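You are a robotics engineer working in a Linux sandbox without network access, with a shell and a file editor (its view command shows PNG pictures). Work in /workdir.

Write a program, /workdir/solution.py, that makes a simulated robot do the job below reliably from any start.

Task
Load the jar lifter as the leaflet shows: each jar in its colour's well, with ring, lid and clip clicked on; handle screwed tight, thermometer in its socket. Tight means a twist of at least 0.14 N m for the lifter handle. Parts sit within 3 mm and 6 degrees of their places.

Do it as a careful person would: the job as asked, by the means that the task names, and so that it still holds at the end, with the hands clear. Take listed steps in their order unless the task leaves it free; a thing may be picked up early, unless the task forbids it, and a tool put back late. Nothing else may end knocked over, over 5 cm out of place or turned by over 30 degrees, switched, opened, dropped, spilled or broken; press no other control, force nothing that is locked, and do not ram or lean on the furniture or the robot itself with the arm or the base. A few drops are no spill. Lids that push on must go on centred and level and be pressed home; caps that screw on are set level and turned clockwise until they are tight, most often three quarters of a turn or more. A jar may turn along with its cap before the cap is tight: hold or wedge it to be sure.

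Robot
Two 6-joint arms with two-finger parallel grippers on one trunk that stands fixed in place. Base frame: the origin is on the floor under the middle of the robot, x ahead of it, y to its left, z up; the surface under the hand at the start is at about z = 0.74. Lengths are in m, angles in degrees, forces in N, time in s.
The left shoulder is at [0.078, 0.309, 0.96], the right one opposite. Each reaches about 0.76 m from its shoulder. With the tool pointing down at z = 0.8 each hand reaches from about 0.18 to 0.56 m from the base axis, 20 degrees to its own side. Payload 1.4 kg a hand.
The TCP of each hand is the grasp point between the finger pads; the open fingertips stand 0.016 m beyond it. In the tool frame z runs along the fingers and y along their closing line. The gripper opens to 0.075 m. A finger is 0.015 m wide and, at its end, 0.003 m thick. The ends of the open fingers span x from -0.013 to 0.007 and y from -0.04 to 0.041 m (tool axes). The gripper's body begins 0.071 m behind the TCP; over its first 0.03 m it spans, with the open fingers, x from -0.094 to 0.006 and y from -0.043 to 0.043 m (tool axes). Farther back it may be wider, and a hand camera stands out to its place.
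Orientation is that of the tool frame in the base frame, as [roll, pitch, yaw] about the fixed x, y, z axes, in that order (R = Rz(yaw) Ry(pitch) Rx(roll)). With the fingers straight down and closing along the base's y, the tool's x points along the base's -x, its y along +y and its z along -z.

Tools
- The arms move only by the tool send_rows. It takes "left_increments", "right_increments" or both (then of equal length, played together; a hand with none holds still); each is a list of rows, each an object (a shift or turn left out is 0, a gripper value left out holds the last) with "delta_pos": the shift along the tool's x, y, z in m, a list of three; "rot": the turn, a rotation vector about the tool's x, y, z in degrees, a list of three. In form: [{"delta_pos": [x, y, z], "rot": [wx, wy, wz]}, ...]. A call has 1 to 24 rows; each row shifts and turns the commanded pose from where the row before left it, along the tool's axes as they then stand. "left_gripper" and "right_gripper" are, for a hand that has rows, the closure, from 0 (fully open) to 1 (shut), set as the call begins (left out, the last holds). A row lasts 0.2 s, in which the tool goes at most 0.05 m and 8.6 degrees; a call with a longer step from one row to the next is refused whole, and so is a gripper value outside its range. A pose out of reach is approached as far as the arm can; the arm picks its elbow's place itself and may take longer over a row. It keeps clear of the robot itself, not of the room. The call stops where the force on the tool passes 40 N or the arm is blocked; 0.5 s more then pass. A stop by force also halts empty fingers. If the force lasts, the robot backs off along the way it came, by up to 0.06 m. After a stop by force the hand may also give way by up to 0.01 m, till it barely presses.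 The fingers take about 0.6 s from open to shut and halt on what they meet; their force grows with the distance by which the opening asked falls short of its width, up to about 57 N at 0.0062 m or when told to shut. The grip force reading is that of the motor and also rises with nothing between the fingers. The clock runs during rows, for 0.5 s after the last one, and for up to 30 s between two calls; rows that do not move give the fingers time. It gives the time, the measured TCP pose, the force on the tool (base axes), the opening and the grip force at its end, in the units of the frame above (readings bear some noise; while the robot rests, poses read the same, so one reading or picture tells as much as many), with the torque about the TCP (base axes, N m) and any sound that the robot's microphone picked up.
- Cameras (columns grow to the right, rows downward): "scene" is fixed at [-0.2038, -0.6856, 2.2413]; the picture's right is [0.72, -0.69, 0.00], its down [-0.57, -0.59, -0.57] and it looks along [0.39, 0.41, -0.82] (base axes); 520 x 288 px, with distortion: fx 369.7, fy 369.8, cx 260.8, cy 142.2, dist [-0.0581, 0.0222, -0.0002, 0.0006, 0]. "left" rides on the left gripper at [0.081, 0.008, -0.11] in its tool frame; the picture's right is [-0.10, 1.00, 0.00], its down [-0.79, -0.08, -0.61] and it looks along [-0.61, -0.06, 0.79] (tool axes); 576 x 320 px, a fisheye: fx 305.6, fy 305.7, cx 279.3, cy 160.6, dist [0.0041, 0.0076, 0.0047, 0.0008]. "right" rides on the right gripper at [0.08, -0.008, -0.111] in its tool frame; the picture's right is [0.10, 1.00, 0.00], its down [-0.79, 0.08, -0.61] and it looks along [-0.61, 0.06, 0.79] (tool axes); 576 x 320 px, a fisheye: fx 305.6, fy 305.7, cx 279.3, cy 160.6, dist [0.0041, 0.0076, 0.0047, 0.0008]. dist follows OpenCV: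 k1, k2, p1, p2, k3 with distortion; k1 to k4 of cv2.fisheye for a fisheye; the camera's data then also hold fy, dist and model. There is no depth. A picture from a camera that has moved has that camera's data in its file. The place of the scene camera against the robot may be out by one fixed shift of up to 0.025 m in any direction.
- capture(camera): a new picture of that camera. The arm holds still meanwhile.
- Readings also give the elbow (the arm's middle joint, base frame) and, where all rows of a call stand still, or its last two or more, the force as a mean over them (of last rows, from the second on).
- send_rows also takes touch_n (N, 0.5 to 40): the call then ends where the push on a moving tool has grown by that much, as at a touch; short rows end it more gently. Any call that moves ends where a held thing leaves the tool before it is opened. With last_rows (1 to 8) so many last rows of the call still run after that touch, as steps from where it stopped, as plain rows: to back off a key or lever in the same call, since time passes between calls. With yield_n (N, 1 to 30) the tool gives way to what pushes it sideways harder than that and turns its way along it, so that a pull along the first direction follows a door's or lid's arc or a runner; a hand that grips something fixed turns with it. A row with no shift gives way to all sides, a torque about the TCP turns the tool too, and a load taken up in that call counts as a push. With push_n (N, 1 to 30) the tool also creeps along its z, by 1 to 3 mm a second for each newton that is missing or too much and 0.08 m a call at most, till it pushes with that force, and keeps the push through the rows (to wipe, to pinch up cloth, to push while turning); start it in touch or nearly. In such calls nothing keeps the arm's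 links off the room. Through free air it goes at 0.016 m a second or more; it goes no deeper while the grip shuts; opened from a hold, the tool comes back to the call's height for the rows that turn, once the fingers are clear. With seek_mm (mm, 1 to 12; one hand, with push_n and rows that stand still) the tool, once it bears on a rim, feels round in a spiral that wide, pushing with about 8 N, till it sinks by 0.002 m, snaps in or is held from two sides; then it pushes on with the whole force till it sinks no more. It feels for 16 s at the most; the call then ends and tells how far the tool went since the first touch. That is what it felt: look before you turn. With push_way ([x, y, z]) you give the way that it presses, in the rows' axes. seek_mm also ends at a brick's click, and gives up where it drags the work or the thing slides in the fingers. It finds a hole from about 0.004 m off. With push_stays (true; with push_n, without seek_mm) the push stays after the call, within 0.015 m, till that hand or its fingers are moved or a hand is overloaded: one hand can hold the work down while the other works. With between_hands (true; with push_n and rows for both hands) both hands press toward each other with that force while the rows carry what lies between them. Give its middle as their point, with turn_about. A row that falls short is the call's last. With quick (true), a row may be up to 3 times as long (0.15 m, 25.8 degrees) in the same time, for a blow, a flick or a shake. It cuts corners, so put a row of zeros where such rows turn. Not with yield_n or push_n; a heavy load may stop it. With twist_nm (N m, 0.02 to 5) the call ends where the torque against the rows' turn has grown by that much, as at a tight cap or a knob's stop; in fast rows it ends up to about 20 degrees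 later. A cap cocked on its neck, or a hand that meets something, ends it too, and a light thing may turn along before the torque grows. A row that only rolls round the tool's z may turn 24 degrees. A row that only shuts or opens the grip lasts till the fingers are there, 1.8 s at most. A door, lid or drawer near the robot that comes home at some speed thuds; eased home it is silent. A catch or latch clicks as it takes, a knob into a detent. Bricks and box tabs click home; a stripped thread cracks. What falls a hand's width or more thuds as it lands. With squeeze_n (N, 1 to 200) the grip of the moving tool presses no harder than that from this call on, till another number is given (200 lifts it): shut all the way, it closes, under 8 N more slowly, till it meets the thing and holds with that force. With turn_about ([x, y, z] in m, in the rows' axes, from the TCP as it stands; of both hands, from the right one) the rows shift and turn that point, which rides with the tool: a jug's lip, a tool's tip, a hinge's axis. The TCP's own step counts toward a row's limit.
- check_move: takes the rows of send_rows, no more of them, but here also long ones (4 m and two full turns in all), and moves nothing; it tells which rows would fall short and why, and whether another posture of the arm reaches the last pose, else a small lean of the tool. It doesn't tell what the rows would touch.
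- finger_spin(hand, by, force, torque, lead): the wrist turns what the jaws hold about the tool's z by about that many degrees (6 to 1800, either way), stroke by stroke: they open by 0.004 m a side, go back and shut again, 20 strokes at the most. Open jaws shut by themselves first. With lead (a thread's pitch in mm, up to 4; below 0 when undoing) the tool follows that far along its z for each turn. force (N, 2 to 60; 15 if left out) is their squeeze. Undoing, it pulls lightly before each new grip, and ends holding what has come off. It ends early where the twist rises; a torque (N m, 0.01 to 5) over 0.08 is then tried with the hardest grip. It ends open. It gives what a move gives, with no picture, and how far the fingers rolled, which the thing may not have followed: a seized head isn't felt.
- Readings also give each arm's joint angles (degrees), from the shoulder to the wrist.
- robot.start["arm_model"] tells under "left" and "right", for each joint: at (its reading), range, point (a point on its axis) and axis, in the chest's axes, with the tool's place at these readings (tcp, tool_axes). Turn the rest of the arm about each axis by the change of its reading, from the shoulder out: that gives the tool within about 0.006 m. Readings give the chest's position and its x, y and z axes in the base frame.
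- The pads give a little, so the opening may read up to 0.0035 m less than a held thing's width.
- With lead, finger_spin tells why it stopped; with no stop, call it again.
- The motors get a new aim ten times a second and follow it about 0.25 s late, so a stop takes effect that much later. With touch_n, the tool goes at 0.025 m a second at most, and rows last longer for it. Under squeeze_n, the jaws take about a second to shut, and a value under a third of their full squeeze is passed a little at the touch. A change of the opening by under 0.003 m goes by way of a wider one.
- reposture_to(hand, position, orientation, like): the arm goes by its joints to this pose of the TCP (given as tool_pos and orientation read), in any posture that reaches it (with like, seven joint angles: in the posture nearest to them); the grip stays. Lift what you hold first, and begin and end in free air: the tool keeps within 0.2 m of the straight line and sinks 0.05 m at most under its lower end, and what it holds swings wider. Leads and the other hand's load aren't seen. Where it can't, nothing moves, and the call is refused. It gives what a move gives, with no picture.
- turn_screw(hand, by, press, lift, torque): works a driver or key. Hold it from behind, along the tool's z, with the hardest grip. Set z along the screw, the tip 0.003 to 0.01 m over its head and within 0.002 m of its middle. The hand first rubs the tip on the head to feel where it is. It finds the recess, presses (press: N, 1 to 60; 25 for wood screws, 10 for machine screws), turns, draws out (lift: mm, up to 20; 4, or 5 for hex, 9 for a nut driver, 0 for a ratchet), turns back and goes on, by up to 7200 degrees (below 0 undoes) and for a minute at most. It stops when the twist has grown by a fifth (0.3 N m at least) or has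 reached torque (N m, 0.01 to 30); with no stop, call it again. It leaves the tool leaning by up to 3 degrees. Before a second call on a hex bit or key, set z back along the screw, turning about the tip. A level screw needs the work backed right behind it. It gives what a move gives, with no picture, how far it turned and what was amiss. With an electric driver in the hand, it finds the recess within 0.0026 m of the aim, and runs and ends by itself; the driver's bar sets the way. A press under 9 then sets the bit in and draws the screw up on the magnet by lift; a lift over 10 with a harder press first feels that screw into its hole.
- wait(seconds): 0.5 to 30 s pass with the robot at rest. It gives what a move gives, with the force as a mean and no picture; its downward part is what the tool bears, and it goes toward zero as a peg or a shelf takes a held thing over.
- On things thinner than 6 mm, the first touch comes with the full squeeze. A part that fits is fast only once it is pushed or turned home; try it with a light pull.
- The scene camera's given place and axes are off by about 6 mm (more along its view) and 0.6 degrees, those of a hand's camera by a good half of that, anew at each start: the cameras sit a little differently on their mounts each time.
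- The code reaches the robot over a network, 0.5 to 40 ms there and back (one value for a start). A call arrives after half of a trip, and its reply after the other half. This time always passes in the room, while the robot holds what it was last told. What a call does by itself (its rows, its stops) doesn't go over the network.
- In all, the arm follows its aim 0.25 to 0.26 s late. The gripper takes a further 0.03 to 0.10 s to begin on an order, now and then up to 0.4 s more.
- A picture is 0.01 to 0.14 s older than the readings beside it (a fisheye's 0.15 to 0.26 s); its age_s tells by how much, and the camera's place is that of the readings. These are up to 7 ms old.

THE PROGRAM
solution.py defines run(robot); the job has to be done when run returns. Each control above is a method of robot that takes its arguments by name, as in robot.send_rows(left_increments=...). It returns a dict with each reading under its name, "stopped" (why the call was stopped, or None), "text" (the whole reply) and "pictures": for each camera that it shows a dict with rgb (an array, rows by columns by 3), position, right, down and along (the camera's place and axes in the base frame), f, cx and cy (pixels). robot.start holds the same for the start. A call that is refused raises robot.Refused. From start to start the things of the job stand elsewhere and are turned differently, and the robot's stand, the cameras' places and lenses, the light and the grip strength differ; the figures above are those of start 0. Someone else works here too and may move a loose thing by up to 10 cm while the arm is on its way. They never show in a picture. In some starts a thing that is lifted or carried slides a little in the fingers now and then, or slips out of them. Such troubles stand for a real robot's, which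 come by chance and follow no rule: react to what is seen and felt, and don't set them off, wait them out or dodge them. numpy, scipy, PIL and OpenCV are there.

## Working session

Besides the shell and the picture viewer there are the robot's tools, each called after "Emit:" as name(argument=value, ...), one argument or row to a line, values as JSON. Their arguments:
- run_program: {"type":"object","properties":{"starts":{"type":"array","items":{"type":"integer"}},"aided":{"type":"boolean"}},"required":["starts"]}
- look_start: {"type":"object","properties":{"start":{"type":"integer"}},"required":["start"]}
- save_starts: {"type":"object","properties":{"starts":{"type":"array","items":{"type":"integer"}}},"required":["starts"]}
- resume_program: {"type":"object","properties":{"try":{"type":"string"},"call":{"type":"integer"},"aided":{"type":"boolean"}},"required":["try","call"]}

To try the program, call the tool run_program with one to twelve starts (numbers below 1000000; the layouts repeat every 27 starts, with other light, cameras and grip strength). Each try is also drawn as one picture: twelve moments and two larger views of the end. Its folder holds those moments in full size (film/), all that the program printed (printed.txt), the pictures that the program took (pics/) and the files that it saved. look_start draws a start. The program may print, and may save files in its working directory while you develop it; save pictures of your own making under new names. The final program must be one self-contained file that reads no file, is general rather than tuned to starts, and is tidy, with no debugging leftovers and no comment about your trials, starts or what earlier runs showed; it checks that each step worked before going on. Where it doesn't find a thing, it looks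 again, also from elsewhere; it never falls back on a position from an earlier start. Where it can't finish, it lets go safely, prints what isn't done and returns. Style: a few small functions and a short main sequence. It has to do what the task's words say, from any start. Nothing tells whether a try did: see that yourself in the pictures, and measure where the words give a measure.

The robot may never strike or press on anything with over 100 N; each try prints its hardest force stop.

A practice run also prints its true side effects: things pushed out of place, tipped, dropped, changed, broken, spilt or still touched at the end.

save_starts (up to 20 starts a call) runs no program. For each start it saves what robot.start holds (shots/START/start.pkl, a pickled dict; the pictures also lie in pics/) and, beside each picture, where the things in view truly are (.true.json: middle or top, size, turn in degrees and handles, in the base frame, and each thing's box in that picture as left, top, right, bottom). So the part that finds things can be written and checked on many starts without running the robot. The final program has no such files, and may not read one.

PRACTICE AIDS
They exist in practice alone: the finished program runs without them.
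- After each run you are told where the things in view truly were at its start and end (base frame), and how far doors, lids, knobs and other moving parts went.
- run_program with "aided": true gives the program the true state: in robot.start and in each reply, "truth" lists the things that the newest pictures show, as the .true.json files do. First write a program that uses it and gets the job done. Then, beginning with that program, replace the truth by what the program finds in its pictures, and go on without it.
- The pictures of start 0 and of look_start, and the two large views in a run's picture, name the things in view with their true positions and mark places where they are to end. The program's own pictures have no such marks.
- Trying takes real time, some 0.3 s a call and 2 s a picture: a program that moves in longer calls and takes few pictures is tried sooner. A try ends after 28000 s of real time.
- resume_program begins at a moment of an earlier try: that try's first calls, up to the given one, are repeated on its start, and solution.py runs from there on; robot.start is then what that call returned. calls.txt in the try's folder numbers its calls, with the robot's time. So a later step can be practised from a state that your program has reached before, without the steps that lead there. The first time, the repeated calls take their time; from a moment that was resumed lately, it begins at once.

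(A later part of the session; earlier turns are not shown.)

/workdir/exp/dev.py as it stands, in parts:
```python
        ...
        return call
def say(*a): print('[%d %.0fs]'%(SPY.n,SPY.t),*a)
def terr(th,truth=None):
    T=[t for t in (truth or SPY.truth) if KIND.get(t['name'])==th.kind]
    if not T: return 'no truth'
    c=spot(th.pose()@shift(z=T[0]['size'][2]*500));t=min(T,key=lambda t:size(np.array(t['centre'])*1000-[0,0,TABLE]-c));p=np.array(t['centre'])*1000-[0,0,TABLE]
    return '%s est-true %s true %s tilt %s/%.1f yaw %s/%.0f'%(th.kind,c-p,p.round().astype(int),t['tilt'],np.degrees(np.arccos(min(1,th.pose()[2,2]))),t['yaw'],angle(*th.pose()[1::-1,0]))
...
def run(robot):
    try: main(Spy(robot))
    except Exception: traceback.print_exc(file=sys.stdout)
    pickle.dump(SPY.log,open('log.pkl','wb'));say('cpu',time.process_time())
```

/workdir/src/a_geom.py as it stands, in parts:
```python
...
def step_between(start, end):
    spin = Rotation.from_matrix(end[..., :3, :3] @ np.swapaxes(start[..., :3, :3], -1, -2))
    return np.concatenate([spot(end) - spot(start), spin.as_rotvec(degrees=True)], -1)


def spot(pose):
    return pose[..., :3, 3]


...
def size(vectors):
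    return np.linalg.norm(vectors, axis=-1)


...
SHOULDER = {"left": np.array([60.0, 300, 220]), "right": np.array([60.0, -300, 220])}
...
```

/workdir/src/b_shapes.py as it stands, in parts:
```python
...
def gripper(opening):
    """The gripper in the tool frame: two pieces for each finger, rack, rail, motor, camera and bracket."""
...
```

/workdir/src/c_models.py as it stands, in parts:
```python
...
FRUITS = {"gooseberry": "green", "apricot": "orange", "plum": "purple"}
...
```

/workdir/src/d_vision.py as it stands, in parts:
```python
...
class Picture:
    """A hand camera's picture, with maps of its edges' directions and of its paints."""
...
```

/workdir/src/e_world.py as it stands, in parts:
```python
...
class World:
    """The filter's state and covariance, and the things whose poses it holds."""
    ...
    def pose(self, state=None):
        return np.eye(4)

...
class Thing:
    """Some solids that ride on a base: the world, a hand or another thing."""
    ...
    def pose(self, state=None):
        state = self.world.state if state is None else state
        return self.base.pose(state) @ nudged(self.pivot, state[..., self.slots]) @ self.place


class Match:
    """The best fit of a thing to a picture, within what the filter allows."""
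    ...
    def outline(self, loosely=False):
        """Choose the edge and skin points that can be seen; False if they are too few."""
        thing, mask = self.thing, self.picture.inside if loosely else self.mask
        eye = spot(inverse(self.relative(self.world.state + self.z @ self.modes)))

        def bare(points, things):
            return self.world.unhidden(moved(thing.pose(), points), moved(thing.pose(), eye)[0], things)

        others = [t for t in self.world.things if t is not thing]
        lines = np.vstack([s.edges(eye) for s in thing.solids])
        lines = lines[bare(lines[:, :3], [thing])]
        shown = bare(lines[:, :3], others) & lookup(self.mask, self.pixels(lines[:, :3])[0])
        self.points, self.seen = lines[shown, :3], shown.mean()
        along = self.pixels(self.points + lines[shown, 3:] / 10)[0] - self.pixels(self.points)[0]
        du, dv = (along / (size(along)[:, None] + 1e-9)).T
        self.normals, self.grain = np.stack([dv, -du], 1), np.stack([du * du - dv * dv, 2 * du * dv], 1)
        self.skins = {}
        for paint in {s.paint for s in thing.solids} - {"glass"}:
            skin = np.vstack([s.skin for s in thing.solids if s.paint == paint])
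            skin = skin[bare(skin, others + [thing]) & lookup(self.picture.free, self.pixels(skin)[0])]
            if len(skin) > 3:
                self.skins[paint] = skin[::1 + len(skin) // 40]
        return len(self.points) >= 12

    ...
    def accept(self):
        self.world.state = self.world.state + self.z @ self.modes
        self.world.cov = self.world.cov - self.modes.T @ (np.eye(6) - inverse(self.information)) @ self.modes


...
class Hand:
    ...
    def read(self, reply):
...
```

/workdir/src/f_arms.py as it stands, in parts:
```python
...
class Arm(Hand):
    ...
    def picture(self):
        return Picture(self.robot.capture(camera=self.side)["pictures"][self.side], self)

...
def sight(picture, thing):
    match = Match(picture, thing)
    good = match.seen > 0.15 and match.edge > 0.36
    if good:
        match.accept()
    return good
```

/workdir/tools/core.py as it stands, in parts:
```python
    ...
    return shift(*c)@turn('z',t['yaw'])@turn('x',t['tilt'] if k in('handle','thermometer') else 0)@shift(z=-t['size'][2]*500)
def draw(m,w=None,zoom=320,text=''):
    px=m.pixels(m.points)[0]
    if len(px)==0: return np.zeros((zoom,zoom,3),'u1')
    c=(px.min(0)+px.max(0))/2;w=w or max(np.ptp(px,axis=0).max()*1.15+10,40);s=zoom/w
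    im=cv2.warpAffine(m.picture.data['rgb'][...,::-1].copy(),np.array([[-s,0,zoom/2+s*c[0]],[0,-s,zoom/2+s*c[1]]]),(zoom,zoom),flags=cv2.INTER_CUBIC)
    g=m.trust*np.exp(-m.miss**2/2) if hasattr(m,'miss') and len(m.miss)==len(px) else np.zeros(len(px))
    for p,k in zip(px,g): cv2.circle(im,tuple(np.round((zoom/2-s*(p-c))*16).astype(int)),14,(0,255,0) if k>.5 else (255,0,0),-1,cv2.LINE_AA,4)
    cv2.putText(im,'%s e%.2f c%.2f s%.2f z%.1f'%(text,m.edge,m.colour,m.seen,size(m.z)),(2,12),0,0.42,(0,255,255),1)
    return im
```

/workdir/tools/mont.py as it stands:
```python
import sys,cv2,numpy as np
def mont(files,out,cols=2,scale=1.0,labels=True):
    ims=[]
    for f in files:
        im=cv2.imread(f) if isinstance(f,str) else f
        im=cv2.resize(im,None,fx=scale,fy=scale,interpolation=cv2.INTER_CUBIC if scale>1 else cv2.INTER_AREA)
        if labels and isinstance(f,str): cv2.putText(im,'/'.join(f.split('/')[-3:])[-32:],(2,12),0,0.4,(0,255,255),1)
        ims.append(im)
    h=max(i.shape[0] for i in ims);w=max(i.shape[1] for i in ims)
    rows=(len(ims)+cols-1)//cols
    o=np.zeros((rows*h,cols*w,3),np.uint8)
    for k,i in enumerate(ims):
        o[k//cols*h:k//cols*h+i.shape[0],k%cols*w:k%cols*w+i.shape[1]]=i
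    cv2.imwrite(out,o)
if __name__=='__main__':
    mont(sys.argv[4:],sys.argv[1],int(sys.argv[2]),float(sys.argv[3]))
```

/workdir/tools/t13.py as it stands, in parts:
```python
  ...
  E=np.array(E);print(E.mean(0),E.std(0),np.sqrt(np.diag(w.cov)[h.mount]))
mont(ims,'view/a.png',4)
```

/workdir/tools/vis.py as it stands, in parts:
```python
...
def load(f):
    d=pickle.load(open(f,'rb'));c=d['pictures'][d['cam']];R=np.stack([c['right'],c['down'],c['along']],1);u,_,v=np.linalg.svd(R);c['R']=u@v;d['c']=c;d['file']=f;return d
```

Emit:
run_program(
  starts=[7,19,2],
  aided=true,
)

```text
start 7: the program ran to its end; ended at 385 s after 216 calls; force stops 0; side effects: none; picture: runs/013_start7/film.png
truly, at the start (base frame, m): jar lifter middle [0.346, 0.025, 0.761], turned -102.0 degrees; bottled plum jar middle [0.628, 0.139, 0.781], turned 142.0 degrees; rubber ring middle [0.383, -0.217, 0.762], turned -94.0 degrees; bottling lid middle [0.523, -0.403, 0.747], turned -167.0 degrees; bottled apricot jar middle [0.337, 0.199, 0.781], turned -91.0 degrees; rubber ring middle [0.377, -0.303, 0.762], turned -94.0 degrees; bottling lid middle [0.525, 0.054, 0.747], turned 135.0 degrees; bottled gooseberry jar middle [0.322, 0.284, 0.781], turned -75.0 degrees; rubber ring middle [0.37, -0.389, 0.762], turned -94.0 degrees; bottling lid middle [0.399, -0.514, 0.747], turned 86.0 degrees; bottling thermometer middle [0.666, -0.169, 0.752], turned -105.0 degrees; spring clip middle [0.369, 0.381, 0.759], turned 176.0 degrees; spring clip middle [0.516, 0.212, 0.759], turned 129.0 degrees; spring clip middle [0.444, 0.335, 0.759], turned -66.0 degrees; lifter handle middle [0.596, -0.428, 0.752], turned -2.0 degrees; ring board middle [0.377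, -0.303, 0.752], turned -94.0 degrees
truly, at the end (base frame, m): jar lifter middle [0.346, 0.025, 0.761], turned -102.0 degrees; bottled plum jar middle [0.628, 0.139, 0.781], turned 142.0 degrees; rubber ring middle [0.383, -0.217, 0.762], turned -94.0 degrees; bottling lid middle [0.523, -0.403, 0.747], turned -167.0 degrees; bottled apricot jar middle [0.297, -0.034, 0.793], turned -4.0 degrees; rubber ring middle [0.335, 0.016, 0.78], turned -63.0 degrees; bottling lid middle [0.525, 0.054, 0.747], turned 135.0 degrees; rubber ring middle [0.37, -0.388, 0.762], turned -94.0 degrees; bottling lid middle [0.354, 0.025, 0.781], turned -101.0 degrees; bottling thermometer middle [0.666, -0.169, 0.752], turned -105.0 degrees; spring clip middle [0.295, 0.039, 0.772], turned -133.0 degrees; spring clip middle [0.516, 0.212, 0.759], turned 129.0 degrees; spring clip middle [0.444, 0.335, 0.759], turned -66.0 degrees; lifter handle middle [0.596, -0.428, 0.752], turned -2.0 degrees; ring board middle [0.376, -0.303, 0.752], turned -94.0 degrees
[-0.9 -0.2  0.2  0.1 -0.2  0.2]
[181 324s] gripped 15.0 59.9 [0.0 0.0 0.0 0.0 0.0 0.0]
[183 327s] [np.False_] clip est-true [ 0.7  2.3 -0.2] true [365 378  69] tilt 0/0.4 yaw 177.0/176 inhand [0.0 0.0 0.0 0.0 0.0 0.0] 15.0
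[186 334s] [np.False_, np.False_, np.False_] clip est-true [ -2.8 -10.3   1.4] true [302 -10 142] tilt 1/0.0 yaw 79.0/78 [-5.3  0.8 50.4  0.0 -0.0  0.3]
[188 337s] [np.False_, np.False_, np.False_] pred [-1.9 -3.9 31.7 -0.3 -0.4 -0.3] seen [-1.9 -3.9 31.7 -0.3 -0.4 -0.3]
[190 338s] [np.False_, np.False_, np.False_] pred [-1.2 -0.4 29.2 -0.0 -0.3  2.3] seen [-1.2 -0.4 29.2 -0.0 -0.3  2.3]
[192 340s] [np.False_, np.False_, np.False_] pred [ 0.8  0.2 29.4 -0.2 -0.3  1.9] seen [ 0.8  0.2 29.4 -0.2 -0.3  1.9]
[194 341s] [np.False_, np.False_, np.False_] pred [ 0.4  0.3 29.7 -0.2 -0.3  2.6] seen [ 0.4  0.3 29.7 -0.2 -0.3  2.6]
[194 341s] clip est-true [ -3.2 -10.7   1.7] true [308 -10 121] tilt 0/0.4 yaw 81.0/81 | apricot est-true [ 7.5 12.9  0.5] true [297 -34  53] tilt 76/0.0 yaw -4.0/-102
[195 343s] down 26 [ 0.2  1.3 24.2  0.1 -0.2  0.2] [0.23, 0.68, 0.27]
[196 345s] down 22 [ 1.0 -2.3 23.2 -0.5 -0.3 -0.3] [-0.51, 0.37, 0.14]
[197 347s] down 18 [-0.5 -0.1 16.2 -0.0 -0.0 -0.2] [0.27, -0.42, 0.12]
[198 349s] down 14 [-1.1  0.9 12.3  0.1  0.0 -0.1] [-1.09, 1.05, 0.11]
[199 350s] down 10 [ 0.1 -0.5 11.0 -0.1 -0.1 -0.1] [-0.82, 1.06, 0.63]
[200 352s] down 6 [ 0.3 -0.3 10.6 -0.1 -0.2 -0.1] [1.03, -0.83, 5.32]
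[201 355s] down 2 [ 0.3  0.4 10.2  0.1 -0.3 -0.1] [0.69, -0.75, 7.67]
[202 358s] down -2 [ 1.2  1.2  9.4 -0.0 -0.2  0.1] [0.33, -0.37, 7.7]
[203 358s] clip est-true [-2.4 -9.8  1.4] true [308 -10 101] tilt 1/0.2 yaw 79.0/78 [ 1.2  1.2  9.4 -0.0 -0.2  0.1]
[204 360s] push 3 [ 1.6  1.0  9.5 -0.1 -0.3  0.1] [-0.04, 0.9, 5.16]
[205 362s] push 6 [ 0.9  1.5  8.7 -0.1 -0.2  0.2] [0.31, 0.78, 7.14]
[206 363s] push 10 [-2.5 -1.3  5.2 -0.8  0.7  0.2] [0.12, 1.05, 9.93]
[207 365s] push 15 [-3.3  0.1  2.4 -0.7  1.0  0.3] [0.43, 1.48, 15.34]
[208 366s] push 20 [-3.4  1.4  1.1 -0.8  1.5  0.5] [0.97, 0.12, 22.24]
[209 368s] push 25 [-5.1  3.1 -1.0 -0.6  2.1  1.0] [-0.21, 0.55, 25.38]
[211 369s] clip est-true [-2.3 -9.4  1.4] true [308  -5  97] tilt 7/0.8 yaw 80.0/79 [ 0.9  6.6  5.4 -0.2  0.8  1.1]
[214 374s] [np.False_, np.False_, np.False_] clip est-true [  9.5 -60.1  61.0] true [295  39  32] tilt 172/0.0 yaw -133.0/-102 | apricot est-true [ 7.5 12.9  0.5] true [297 -34  53] tilt 76/0.0 yaw -4.0/-102 [0.0 0.0 0.0 0.0 0.0 0.0]
[216 385s] cpu 15.193154913

start 19: the program ran to its end; ended at 135 s after 69 calls; force stops 0; side effects: none; picture: runs/013_start19/film.png
truly, at the start (base frame, m): jar lifter middle [0.397, -0.071, 0.761], turned 120.0 degrees; bottled plum jar middle [0.455, 0.338, 0.781], turned 86.0 degrees; rubber ring middle [0.409, -0.288, 0.762], turned -86.0 degrees; bottling lid middle [0.65, -0.425, 0.747], turned 177.0 degrees; bottled apricot jar middle [0.625, -0.045, 0.781], turned -42.0 degrees; rubber ring middle [0.415, -0.374, 0.762], turned -86.0 degrees; bottling lid middle [0.529, -0.324, 0.747], turned 17.0 degrees; bottled gooseberry jar middle [0.241, 0.129, 0.781], turned -174.0 degrees; rubber ring middle [0.421,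 -0.46, 0.762], turned -86.0 degrees; bottling lid middle [0.531, -0.5, 0.747], turned 149.0 degrees; bottling thermometer middle [0.272, -0.417, 0.752], turned -46.0 degrees; spring clip middle [0.56, 0.183, 0.759], turned -5.0 degrees; spring clip middle [0.36, 0.102, 0.759], turned 31.0 degrees; spring clip middle [0.352, 0.181, 0.759], turned 37.0 degrees; lifter handle middle [0.699, -0.269, 0.752], turned 11.0 degrees; ring board middle [0.415, -0.374, 0.752], turned -86.0 degrees
truly, at the end (base frame, m): jar lifter middle [0.397, -0.071, 0.761], turned 120.0 degrees; bottled plum jar middle [0.455, 0.338, 0.781], turned 86.0 degrees; rubber ring middle [0.409, -0.288, 0.762], turned -86.0 degrees; bottling lid middle [0.65, -0.425, 0.747], turned 177.0 degrees; bottled apricot jar middle [0.625, -0.045, 0.781], turned -42.0 degrees; rubber ring middle [0.415, -0.374, 0.762], turned -86.0 degrees; bottling lid middle [0.529, -0.324, 0.747], turned 17.0 degrees; bottled gooseberry jar middle [0.271, 0.0, 0.781], turned -117.0 degrees; rubber ring middle [0.421, -0.46, 0.762], turned -86.0 degrees; bottling lid middle [0.531, -0.5, 0.747], turned 149.0 degrees; bottling thermometer middle [0.272, -0.417, 0.752], turned -46.0 degrees; spring clip middle [0.56, 0.183, 0.759], turned -5.0 degrees; spring clip middle [0.36, 0.102, 0.759], turned 31.0 degrees; spring clip middle [0.352, 0.181, 0.759], turned 37.0 degrees; lifter handle middle [0.699, -0.269, 0.752], turned 11.0 degrees; ring board middle [0.415, -0.374, 0.752], turned -86.0 degrees
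[47 97s] PLAN gooseberry right 4.118216152488181 (np.int64(10), np.int64(2))
[51 110s] [np.False_] gooseberry est-true [0.0 0.0 0.0] true [241 129  41] tilt 0/0.0 yaw -174.0/-174
[53 112s] [np.False_] gooseberry est-true [ 0.0  0.0 -1.0] true [241 129  42] tilt 0/0.0 yaw -174.0/-174
[64 126s] settled False [-0.1  1.6  0.1 -0.3 -1.4  0.4]
[66 128s] gripped 55.4 54.6 [-0.5  0.7  0.2  0.1  0.1  0.0]
[68 132s] [np.False_] gooseberry est-true [ 3.1 10.7 27.8] true [241 120  54] tilt 3/0.6 yaw -177.0/-174 inhand [0.0 0.0 0.0 0.0 0.0 0.0] 54.5
[69 135s]   !! stopped in row 15 (right hand): the held thing left the tool; the commanded pose is now the measured one ['stopped in row 15 (right hand): the held thing left the tool; the commanded pose is now the measured one']
Traceback (most recent call last):
  File "solution.py", line 755, in run
    try: main(Spy(robot))
         ~~~~^^^^^^^^^^^^
  File "solution.py", line 816, in main
    a.travel(seat(entry+25)@inverse(inh()));T=[L]+([jar] if jar else [])+[part]
    ~~~~~~~~^^^^^^^^^^^^^^^^^^^^^^^^^^^^^^^
  File "solution.py", line 689, in travel
    self.follow(path[-max(1, len(path) - 1):], opening=opening)
    ~~~~~~~~~~~^^^^^^^^^^^^^^^^^^^^^^^^^^^^^^^^^^^^^^^^^^^^^^^^
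  File "solution.py", line 612, in follow
    raise Setback(f"the {self.side} arm was stopped: {self.reply['stopped']}")
<run_path>.Setback: the right arm was stopped: stopped in row 15 (right hand): the held thing left the tool; the commanded pose is now the measured one
[69 135s] cpu 4.535020574

start 2: the program ran to its end; ended at 401 s after 234 calls; force stops 0; side effects: none; picture: runs/013_start2/film.png
truly, at the start (base frame, m): jar lifter middle [0.453, 0.019, 0.761], turned -88.0 degrees; bottled plum jar middle [0.342, 0.225, 0.781], turned 174.0 degrees; rubber ring middle [0.458, -0.142, 0.762], turned -91.0 degrees; bottling lid middle [0.571, -0.442, 0.747], turned -5.0 degrees; bottled apricot jar middle [0.635, 0.275, 0.781], turned -125.0 degrees; rubber ring middle [0.456, -0.228, 0.762], turned -91.0 degrees; bottling lid middle [0.612, -0.365, 0.747], turned -93.0 degrees; bottled gooseberry jar middle [0.463, 0.285, 0.781], turned -17.0 degrees; rubber ring middle [0.454, -0.314, 0.762], turned -91.0 degrees; bottling lid middle [0.541, -0.262, 0.747], turned 87.0 degrees; bottling thermometer middle [0.65, -0.059, 0.752], turned -149.0 degrees; spring clip middle [0.339, -0.175, 0.759], turned 78.0 degrees; spring clip middle [0.45, 0.19, 0.759], turned 107.0 degrees; spring clip middle [0.622, 0.143, 0.759], turned -8.0 degrees; lifter handle middle [0.7, -0.271, 0.752], turned -179.0 degrees; ring board middle [0.456, -0.228, 0.752], turned -91.0 degrees
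truly, at the end (base frame, m): jar lifter middle [0.453, 0.019, 0.761], turned -88.0 degrees; bottled plum jar middle [0.342, 0.225, 0.781], turned 174.0 degrees; rubber ring middle [0.465, -0.145, 0.762], turned -86.0 degrees; bottling lid middle [0.571, -0.442, 0.747], turned -5.0 degrees; bottled apricot jar middle [0.424, -0.036, 0.793], turned -149.0 degrees; rubber ring middle [0.47, -0.231, 0.762], turned -86.0 degrees; bottling lid middle [0.612, -0.365, 0.747], turned -93.0 degrees; bottled gooseberry jar middle [0.463, 0.285, 0.781], turned -17.0 degrees; rubber ring middle [0.478, -0.317, 0.762], turned -86.0 degrees; bottling lid middle [0.561, -0.256, 0.747], turned 83.0 degrees; bottling thermometer middle [0.65, -0.059, 0.752], turned -149.0 degrees; spring clip middle [0.424, -0.036, 0.839], turned 95.0 degrees; spring clip middle [0.45, 0.19, 0.759], turned 107.0 degrees; spring clip middle [0.622, 0.143, 0.759], turned -8.0 degrees; lifter handle middle [0.7, -0.271, 0.752], turned -179.0 degrees
00 345s] gripped 14.8 55.8 [-0.0 -0.1 -0.7  0.1 -0.0 -0.0]
[202 348s] [np.False_] clip est-true [ 3.3 -1.0 -0.1] true [ 336 -175   68] tilt 4/0.6 yaw 79.0/78 inhand [0.0 0.0 0.0 0.0 0.0 0.0] 14.8
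[204 352s] [np.False_, np.False_, np.False_] clip est-true [ 2.2 -2.4  1.6] true [422 -34 144] tilt 4/0.1 yaw 93.0/92 [ 0.3 -0.7 52.6  0.0 -0.1 -0.2]
[206 354s] [np.False_, np.False_, np.False_] pred [-0.7  1.1 29.9  0.1 -0.2  0.3] seen [-0.7  1.1 29.9  0.1 -0.2  0.3]
[208 355s] [np.False_, np.False_, np.False_] pred [-0.8  0.9 29.6  0.1 -0.2  0.3] seen [-0.8  0.9 29.6  0.1 -0.2  0.3]
[210 356s] [np.False_, np.False_, np.False_] pred [-0.6  0.7 29.6  0.1 -0.2  0.2] seen [-0.6  0.7 29.6  0.1 -0.2  0.2]
[212 358s] [np.False_, np.False_, np.False_] pred [ 0.2  0.4 29.4  0.1 -0.2  0.1] seen [ 0.2  0.4 29.4  0.1 -0.2  0.1]
[212 358s] clip est-true [ 2.0 -2.4  1.4] true [422 -33 121] tilt 4/0.2 yaw 93.0/92 | apricot est-true [-0.1  1.3  0.5] true [424 -37  53] tilt 0/0.0 yaw -150.0/-88
[213 360s] down 26 [ 0.4 -0.1 27.8 -0.1 -0.1  0.1] [-0.2, 0.32, 0.29]
[214 362s] down 22 [ 0.7 -0.2 23.5 -0.0  0.1 -0.0] [0.0, 0.53, 0.42]
[215 364s] down 18 [ 1.3 -0.7 18.6  0.2 -0.3 -0.1] [2.21, 1.85, 0.4]
[216 366s] down 14 [ 0.8 -0.1 16.1  0.2 -0.1 -0.0] [0.01, 0.01, 0.36]
[217 368s] down 10 [ 0.5 -0.5 11.1  0.1 -0.2 -0.0] [1.08, 1.15, 2.28]
[218 370s] down 6 [-1.4 -2.1  8.9 -0.3  0.2  0.1] [0.87, 0.05, 1.28]
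[219 373s]   !! None ['heard: snap']
[219 373s] down 2 [-2.0 -3.3  7.8 -0.6  0.4  0.1] [-0.37, -1.33, 2.77]
[220 376s] down -2 [-2.2 -2.9  7.9 -0.6  0.4  0.1] [-1.64, -2.1, 3.67]
[221 376s] clip est-true [ 0.8 -3.5  1.9] true [421 -35  99] tilt 3/0.7 yaw 94.0/92 [-2.2 -2.9  7.9 -0.6  0.4  0.1]
[222 378s] push 3 [-1.6 -3.9  7.6 -0.5  0.4 -0.2] [-0.63, -0.57, 4.75]
[223 379s] push 6 [-2.4 -3.4  7.4 -0.6  0.6 -0.0] [-1.01, -0.78, 6.82]
[224 381s] push 10 [-2.2 -3.8  7.2 -0.7  0.7 -0.1] [0.2, -0.17, 11.84]
[225 382s] push 15 [-2.4 -3.9  6.7 -0.6  0.9 -0.1] [0.16, -0.68, 16.38]
[226 384s] push 20 [-1.4 -4.2  6.2 -0.4  1.1 -0.2] [-0.48, -0.84, 21.22]
[227 385s] push 25 [-0.6 -4.9  5.4 -0.4  1.5 -0.3] [-0.67, -1.54, 26.47]
[229 387s] clip est-true [ 2.6 -4.0  1.7] true [423 -36  99] tilt 1/1.2 yaw 94.0/92 [ 1.3 -4.3  7.7 -0.1  1.2 -0.3]
[232 391s] [np.False_, np.False_, np.False_] clip est-true [-0.1  0.3 -6.0] true [424 -36  99] tilt 0/0.0 yaw 95.0/-88 | apricot est-true [-0.1  0.3  0.5] true [424 -36  53] tilt 0/0.0 yaw -149.0/-88 [0.0 0.0 0.0 0.0 0.0 0.0]
[234 401s] cpu 14.252442736
```

```bash
cd /workdir && python3 - <<'E'
s=open('src/e_world.py').read()
s=s.replace("others = [t for t in self.world.things if t is not thing]","others = [t for t in self.world.things if t not in (thing, self.picture.hand.body)]")
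open('src/e_world.py','w').write(s)
s=open('exp/dev.py').read()
s=s.replace("def say(*a): print('[%d %.0fs]'%(SPY.n,SPY.t),*a)","def say(*a): print('[%d]'%SPY.n,*a,file=open('log.txt','a'))")
s=s.replace("except Exception: traceback.print_exc(file=sys.stdout)","except Exception as e: say(traceback.format_exc()[-700:]);print(repr(e))")
open('exp/dev.py','w').write(s)
s=open('src/f_arms.py').read()
s=s.replace("good = match.seen > 0.15 and match.edge > 0.36","good = bool(match.seen > 0.15 and match.edge > 0.36)")
open('src/f_arms.py','w').write(s)
s=open('tools/core.py').read()
s=s[:s.index("KIND=")]+"exec(open('/workdir/exp/dev.py').read())\n"+s[s.index("def draw"):]
s+='''
class Dummy:
    start=pickle.load(open('/workdir/shots/0/start.pkl','rb'))
def thaw(f):
    d=pickle.load(gzip.open(f));w=World();A=[Arm(Dummy,w,s) for s in SHOULDER]
    w.things+=[Thing(w,t['kind']) for t in d['things'][2:]];O=[w]+w.arms+w.things
    for a,v in zip(A,d['arms']): vars(a).update(v);a.held=O[v['held']] if v['held'] else None;a.body.solids=gripper(round(a.opening))
    for t,v in zip(w.things,d['things']): vars(t).update(v);t.base=O[v['base']]
    w.state,w.cov=d['state'],d['cov'];a=A[d['cam']=='right']
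    return w,a,Picture(d['pic'],a),d['truth']
def snap(run,n): return thaw('/workdir/runs/%s/snap%04d.pkl'%(run,n))
def snaps(run): return sorted(int(f[-8:-4]) for f in glob.glob('/workdir/runs/%s/snap*.pkl'%run))
'''
open('tools/core.py','w').write(s)
E
cat > tools/see.py <<'E'
# see.py RUN n:kind[,kind] ...   (n: alone = whole picture)  -> view/a.png
from core import *
ims=[];Z=int(os.environ.get('Z',330))
for arg in sys.argv[1:]:
    if ':' not in arg: run=arg;continue
    n,kinds=arg.split(':');w,a,p,T=snap(run,int(n))
    if not kinds:
        im=cv2.resize(p.data['rgb'][::-1,::-1,::-1],(2*Z,Z),interpolation=cv2.INTER_CUBIC);cv2.putText(im,n,(2,12),0,0.42,(0,255,255),1);ims+=[im[:,:Z],im[:,Z:]];continue
    for k in kinds.split(','):
        th=min([t for t in w.things if t.kind==k or k=='jar' and t.kind in FRUITS],key=lambda t:size(spot(t.pose())-spot(a.pose()))+1e3*(t is a.body))
        m=Match(p,th);ims.append(draw(m,zoom=Z,text=n));b=th.pose()
        if m.edge>.36: m.accept()
        print(n,'e%.2f c%.2f s%.2f'%(m.edge,m.colour,m.seen),terr(th,T),'moved',step_between(b,th.pose()))
mont(ims,'view/a.png',min(len(ims),1980//Z))
E
python3 tools/see.py 013_start7 183:clip 186:lifter,jar,clip 013_start19 51:jar 53:jar 013_start2 202:clip 204:lifter,jar 232:lifter,jar,clip; cut -c1-200 runs/013_start2/printed.txt | grep -v pred | head -30
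```

```text
183 e0.75 c0.53 s0.65 clip est-true [ 1.5  2.5 -0.9] true [365 378  69] tilt 0/1.1 yaw 177.0/175 moved [ 0.6  0.5 -0.7  0.8  0.4 -0.7]
186 e0.73 c0.47 s0.48 lifter est-true [-0.0 -0.0 -0.0] true [346  25  21] tilt 0/0.0 yaw -102.0/-102 moved [-0.0 -0.0 -0.0  0.0 -0.0  0.0]
186 e0.47 c0.00 s0.24 apricot est-true [ 7.8 15.6  0.5] true [297 -34  53] tilt 76/2.1 yaw -4.0/-102 moved [-0.3  1.4 -0.0 -1.9  0.8  0.1]
186 e0.73 c0.58 s0.65 clip est-true [-0.8 -0.9 -1.6] true [302 -10 142] tilt 1/1.4 yaw 79.0/78 moved [-2.7 -3.2 -2.8 -0.7 -0.5 -0.8]
51 e0.51 c1.00 s1.00 gooseberry est-true [ 0.2  0.8 -0.0] true [241 129  41] tilt 0/0.0 yaw -174.0/-174 moved [ 0.2  0.8 -0.0 -0.0  0.0  0.0]
53 e0.52 c1.00 s1.00 gooseberry est-true [-0.0  0.2 -1.0] true [241 129  42] tilt 0/0.0 yaw -174.0/-174 moved [-0.0  0.2 -0.0  0.0  0.0 -0.0]
202 e0.53 c0.83 s0.67 clip est-true [ 2.5 -1.3 -0.9] true [ 336 -175   68] tilt 4/1.7 yaw 79.0/76 moved [-1.4 -0.7 -0.7 -1.3  1.9 -1.4]
204 e0.84 c0.55 s0.62 lifter est-true [0.0 0.0 0.0] true [453  19  21] tilt 0/0.0 yaw -88.0/-88 moved [ 0.0  0.0  0.0 -0.0  0.0 -0.1]
204 e0.80 c0.00 s0.29 apricot est-true [-0.5  0.7  0.5] true [424 -37  53] tilt 0/0.5 yaw -150.0/-88 moved [-0.0 -0.9  0.0 -0.3 -0.4 -0.0]
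232 e0.84 c0.61 s0.71 lifter est-true [0.0 0.0 0.0] true [453  19  21] tilt 0/0.0 yaw -88.0/-88 moved [ 0.0  0.0  0.0 -0.0  0.0 -0.1]
232 e0.73 c0.00 s0.27 apricot est-true [-0.3  0.3  0.5] true [424 -36  53] tilt 0/0.1 yaw -149.0/-88 moved [-0.1 -0.1  0.0 -0.1 -0.0  0.0]
232 e0.65 c0.67 s0.96 clip est-true [-0.2  1.2 -1.9] true [424 -36  99] tilt 0/0.9 yaw 95.0/-88 moved [ 0.3  0.6  4.1 -0.6 -0.5  0.0]
[47 94s] PLAN apricot left 5.429485991012412 (np.int64(8), np.int64(7))
[50 102s] [np.False_] apricot est-true [0.0 0.0 0.0] true [635 275  41] tilt 0/0.0 yaw -125.0/-125
[52 104s] [np.False_] apricot est-true [0.0 0.0 0.0] true [635 275  41] tilt 0/0.0 yaw -125.0/-125
[63 118s] settled False [-0.6 -1.0  1.5  0.5  0.2 -0.2]
[65 120s] gripped 55.199999999999996 56.1 [-0.0 -0.5 -0.0  0.5 -0.0 -0.1]
[67 123s] [np.False_] apricot est-true [-0.7  1.7  0.3] true [627 275  77] tilt 3/2.5 yaw -125.0/-125 inhand [0.0 0.0 0.0 0.0 0.0 0.0] 55.199999999999996
[69 129s] [np.False_, np.False_] apricot est-true [-1.7  0.5 -0.9] true [425 -35  96] tilt 1/0.5 yaw -158.0/-158 [-1.0  1.2 41.6 -0.1  0.5 -0.1]
[85 140s] apricot est-true [-1.0  0.8 -0.2] true [425 -36  78] tilt 1/0.6 yaw -158.0/-158 | lifter est-true [0.0 0.0 0.0] true [453  19  21] tilt 0/0.0 yaw -88.0/-88
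[86 143s] down 15 [-2.1 -0.8 15.7 -0.2  0.2  0.0] [-1.84, 1.45, -2.41]
[87 145s] down 11 [ 0.9  0.1 13.8 -0.1 -0.2  0.1] [-0.1, -0.29, -1.67]
[88 148s] down 7 [-0.6 -1.4  9.9  0.0 -0.1 -0.1] [-0.21, 0.48, -1.75]
[89 150s] down 3 [-0.0 -0.6  7.0 -0.1 -0.1 -0.1] [-0.03, 0.03, -1.72]
[90 153s] down -1 [-0.5 -1.1  2.3  0.1 -0.0 -0.2] [0.16, -0.26, -1.47]
[91 155s] down -5 [-0.5 -1.1 -0.6  0.0  0.0 -0.2] [-0.48, 0.45, 0.03]
[92 155s] apricot est-true [-1.6  0.2 -1.1] true [425 -37  54] tilt 1/0.0 yaw -158.0/-158 [-0.5 -1.1 -0.6  0.0  0.0 -0.2]
[93 157s] push 3 [ 0.0  0.6 -1.0  0.1  0.0  0.0] [-1.12, 0.71, 1.34]
[95 158s] apricot est-true [-0.8  1.0 -0.4] true [425 -37  54] tilt 1/0.1 yaw -158.0/-158 [ 0.4 -0.4  0.1 -0.1 -0.0  0.1]
[98 163s] [np.False_, np.False_] apricot est-true [-1.1  1.3  0.5] true [425 -37  53] tilt 0/0.0 yaw -158.0/-88 | lifter est-true [0.0 0.0 0.0] true [453  19  21] tilt 0/0.0 yaw -88.0/-88 [0.0 0.0 0.0
[101 175s] PLAN ring right 0.31089330870281623 (np.int64(11), np.int64(2))
[104 183s] [np.False_] ring est-true [0.0 0.0 0.0] true [ 454 -314   22] tilt 0/0.0 yaw -91.0/-91
[106 186s] [np.False_] ring est-true [0.0 0.0 0.0] true [ 454 -314   22] tilt 0/0.0 yaw -91.0/-91
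[109 190s] settled True [-0.5  0.4  0.2  0.6  0.1  1.6]
[111 196s] gripped 0.0 30.8 [-6.0 -0.6  3.0 -1.1  1.4 -0.2]
[113 199s] [np.False_] ring est-true [-26.6   5.1  48.0] true [ 475 -318   22] tilt 0/0.2 yaw -87.0/-91 inhand [0.0 0.0 0.0 0.0 0.0 0.0] 0.0
[116 207s] [np.False_, np.False_, np.False_] ring est-true [-40.0 109.3  99.9] true [ 464 -146   22] tilt 0/0.4 yaw -87.0/142 [ 0.1 -0.9 37.3 -0.4  0.0  0.0]
[124 213s] ring est-true [-40.2 110.5  78.5] true [ 464 -146   22] tilt 0/0.4 yaw -87.0/143 | apricot est-true [-1.1  1.3  0.5] true [425 -37  53] tilt 0/0.0 yaw -158.0/-88
[125 216s] down 11 [-0.7  0.1 10.9  0.1  0.2  0.7] [0.07, 0.19, 0.81]
[126 218s] down 7 [ 0.5 -0.1  7.7  0.2  0.2  0.5] [-0.15, 0.23, 0.26]
[127 220s] down 3 [ 0.0  0.6  7.1  0.1 -0.1  0.2] [1.69, 0.32, 1.8]
[128 222s] down -1 [ 0.5  0.5  6.5  0.4 -0.2  0.0] [-0.06, -0.26, 5.36]
```

View /workdir/view/a.png

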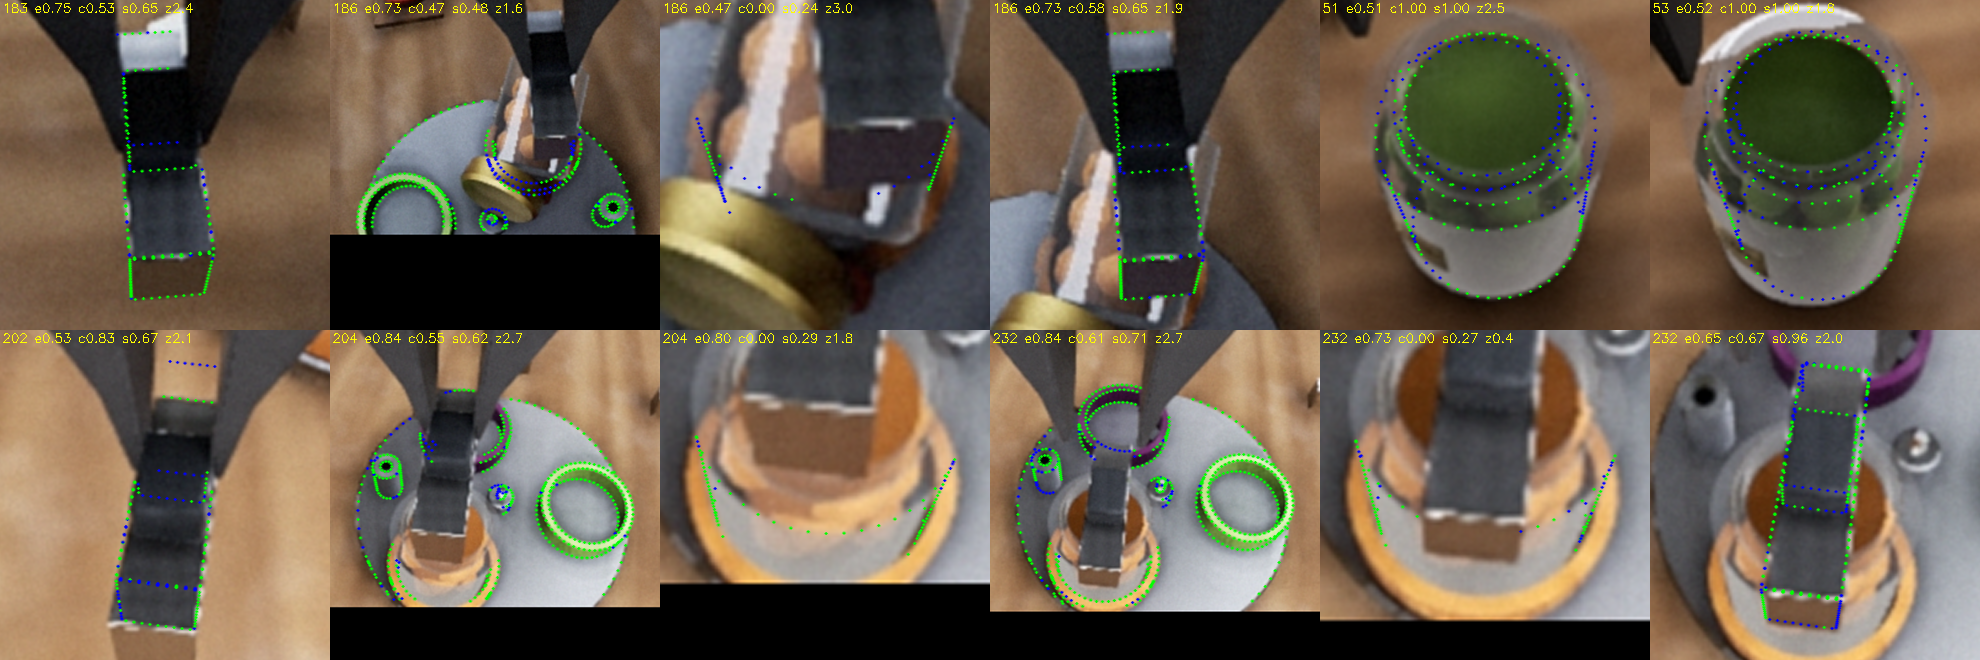

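```bash
cd /workdir
./mk exp/p1.py
```

```text
(no output)
```

Emit:
run_program(
  starts=[7,19,2],
  aided=true,
)

```text
start 7: the program ran to its end; ended at 311 s after 166 calls; force stops 0; side effects: none; picture: runs/014_start7/film.png
truly, at the start (base frame, m): jar lifter middle [0.346, 0.025, 0.761], turned -102.0 degrees; bottled plum jar middle [0.628, 0.139, 0.781], turned 142.0 degrees; rubber ring middle [0.383, -0.217, 0.762], turned -94.0 degrees; bottling lid middle [0.523, -0.403, 0.747], turned -167.0 degrees; bottled apricot jar middle [0.337, 0.199, 0.781], turned -91.0 degrees; rubber ring middle [0.377, -0.303, 0.762], turned -94.0 degrees; bottling lid middle [0.525, 0.054, 0.747], turned 135.0 degrees; bottled gooseberry jar middle [0.322, 0.284, 0.781], turned -75.0 degrees; rubber ring middle [0.37, -0.389, 0.762], turned -94.0 degrees; bottling lid middle [0.399, -0.514, 0.747], turned 86.0 degrees; bottling thermometer middle [0.666, -0.169, 0.752], turned -105.0 degrees; spring clip middle [0.369, 0.381, 0.759], turned 176.0 degrees; spring clip middle [0.516, 0.212, 0.759], turned 129.0 degrees; spring clip middle [0.444, 0.335, 0.759], turned -66.0 degrees; lifter handle middle [0.596, -0.428, 0.752], turned -2.0 degrees; ring board middle [0.377, -0.303, 0.752], turned -94.0 degrees
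truly, at the end (base frame, m): jar lifter middle [0.346, 0.025, 0.761], turned -102.0 degrees; bottled plum jar middle [0.628, 0.139, 0.781], turned 142.0 degrees; rubber ring middle [0.383, -0.217, 0.762], turned -95.0 degrees; bottling lid middle [0.523, -0.403, 0.747], turned -167.0 degrees; bottled apricot jar middle [0.305, -0.02, 0.793], turned 148.0 degrees; rubber ring middle [0.305, -0.02, 0.826], turned 16.0 degrees; bottling lid middle [0.525, 0.054, 0.747], turned 135.0 degrees; bottled gooseberry jar middle [0.382, 0.291, 0.781], turned -72.0 degrees; rubber ring middle [0.369, -0.388, 0.762], turned -94.0 degrees; bottling lid middle [0.306, -0.02, 0.835], turned 88.0 degrees; bottling thermometer middle [0.666, -0.169, 0.752], turned -105.0 degrees; spring clip middle [0.516, 0.212, 0.759], turned 129.0 degrees; spring clip middle [0.444, 0.335, 0.759], turned -66.0 degrees; lifter handle middle [0.596, -0.428, 0.752], turned -2.0 degrees; ring board middle [0.376, -0.303, 0.752], turned -94.0 degrees

start 19: the program ran to its end; ended at 470 s after 234 calls; force stops 0; side effects: none; picture: runs/014_start19/film.png
truly, at the start (base frame, m): jar lifter middle [0.397, -0.071, 0.761], turned 120.0 degrees; bottled plum jar middle [0.455, 0.338, 0.781], turned 86.0 degrees; rubber ring middle [0.409, -0.288, 0.762], turned -86.0 degrees; bottling lid middle [0.65, -0.425, 0.747], turned 177.0 degrees; bottled apricot jar middle [0.625, -0.045, 0.781], turned -42.0 degrees; rubber ring middle [0.415, -0.374, 0.762], turned -86.0 degrees; bottling lid middle [0.529, -0.324, 0.747], turned 17.0 degrees; bottled gooseberry jar middle [0.241, 0.129, 0.781], turned -174.0 degrees; rubber ring middle [0.421, -0.46, 0.762], turned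 -86.0 degrees; bottling lid middle [0.531, -0.5, 0.747], turned 149.0 degrees; bottling thermometer middle [0.272, -0.417, 0.752], turned -46.0 degrees; spring clip middle [0.56, 0.183, 0.759], turned -5.0 degrees; spring clip middle [0.36, 0.102, 0.759], turned 31.0 degrees; spring clip middle [0.352, 0.181, 0.759], turned 37.0 degrees; lifter handle middle [0.699, -0.269, 0.752], turned 11.0 degrees; ring board middle [0.415, -0.374, 0.752], turned -86.0 degrees
truly, at the end (base frame, m): jar lifter middle [0.397, -0.071, 0.761], turned 120.0 degrees; bottled plum jar middle [0.455, 0.338, 0.781], turned 86.0 degrees; rubber ring middle [0.409, -0.288, 0.762], turned -86.0 degrees; bottling lid middle [0.65, -0.425, 0.747], turned 177.0 degrees; bottled apricot jar middle [0.625, -0.045, 0.781], turned -42.0 degrees; rubber ring middle [0.415, -0.374, 0.762], turned -86.0 degrees; bottling lid middle [0.529, -0.324, 0.747], turned 17.0 degrees; bottled gooseberry jar middle [0.225, 0.178, 0.781], turned -171.0 degrees; rubber ring middle [0.421, -0.46, 0.762], turned -86.0 degrees; bottling lid middle [0.531, -0.5, 0.747], turned 149.0 degrees; bottling thermometer middle [0.272, -0.417, 0.752], turned -46.0 degrees; spring clip middle [0.56, 0.183, 0.759], turned -5.0 degrees; spring clip middle [0.36, 0.102, 0.759], turned 31.0 degrees; spring clip middle [0.352, 0.181, 0.759], turned 37.0 degrees; lifter handle middle [0.699, -0.269, 0.752], turned 11.0 degrees
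KeyError('right_mean force')

start 2: the program ran to its end; ended at 309 s after 177 calls; force stops 0; side effects: none; picture: runs/014_start2/film.png
truly, at the start (base frame, m): jar lifter middle [0.453, 0.019, 0.761], turned -88.0 degrees; bottled plum jar middle [0.342, 0.225, 0.781], turned 174.0 degrees; rubber ring middle [0.458, -0.142, 0.762], turned -91.0 degrees; bottling lid middle [0.571, -0.442, 0.747], turned -5.0 degrees; bottled apricot jar middle [0.635, 0.275, 0.781], turned -125.0 degrees; rubber ring middle [0.456, -0.228, 0.762], turned -91.0 degrees; bottling lid middle [0.612, -0.365, 0.747], turned -93.0 degrees; bottled gooseberry jar middle [0.463, 0.285, 0.781], turned -17.0 degrees; rubber ring middle [0.454, -0.314, 0.762], turned -91.0 degrees; bottling lid middle [0.541, -0.262, 0.747], turned 87.0 degrees; bottling thermometer middle [0.65, -0.059, 0.752], turned -149.0 degrees; spring clip middle [0.339, -0.175, 0.759], turned 78.0 degrees; spring clip middle [0.45, 0.19, 0.759], turned 107.0 degrees; spring clip middle [0.622, 0.143, 0.759], turned -8.0 degrees; lifter handle middle [0.7, -0.271, 0.752], turned -179.0 degrees; ring board middle [0.456, -0.228, 0.752], turned -91.0 degrees
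truly, at the end (base frame, m): jar lifter middle [0.453, 0.019, 0.761], turned -88.0 degrees; bottled plum jar middle [0.342, 0.225, 0.781], turned 174.0 degrees; rubber ring middle [0.458, -0.142, 0.762], turned -92.0 degrees; bottling lid middle [0.571, -0.442, 0.747], turned -5.0 degrees; bottled apricot jar middle [0.424, -0.036, 0.793], turned -158.0 degrees; rubber ring middle [0.455, -0.228, 0.762], turned -92.0 degrees; bottling lid middle [0.612, -0.365, 0.747], turned -93.0 degrees; bottled gooseberry jar middle [0.463, 0.285, 0.781], turned -17.0 degrees; rubber ring middle [0.424, -0.037, 0.826], turned 41.0 degrees; bottling lid middle [0.425, -0.037, 0.835], turned 72.0 degrees; bottling thermometer middle [0.65, -0.059, 0.752], turned -149.0 degrees; spring clip middle [0.339, -0.175, 0.759], turned 78.0 degrees; spring clip middle [0.45, 0.19, 0.759], turned 107.0 degrees; spring clip middle [0.622, 0.143, 0.759], turned -8.0 degrees; lifter handle middle [0.7, -0.271, 0.752], turned -179.0 degrees
```

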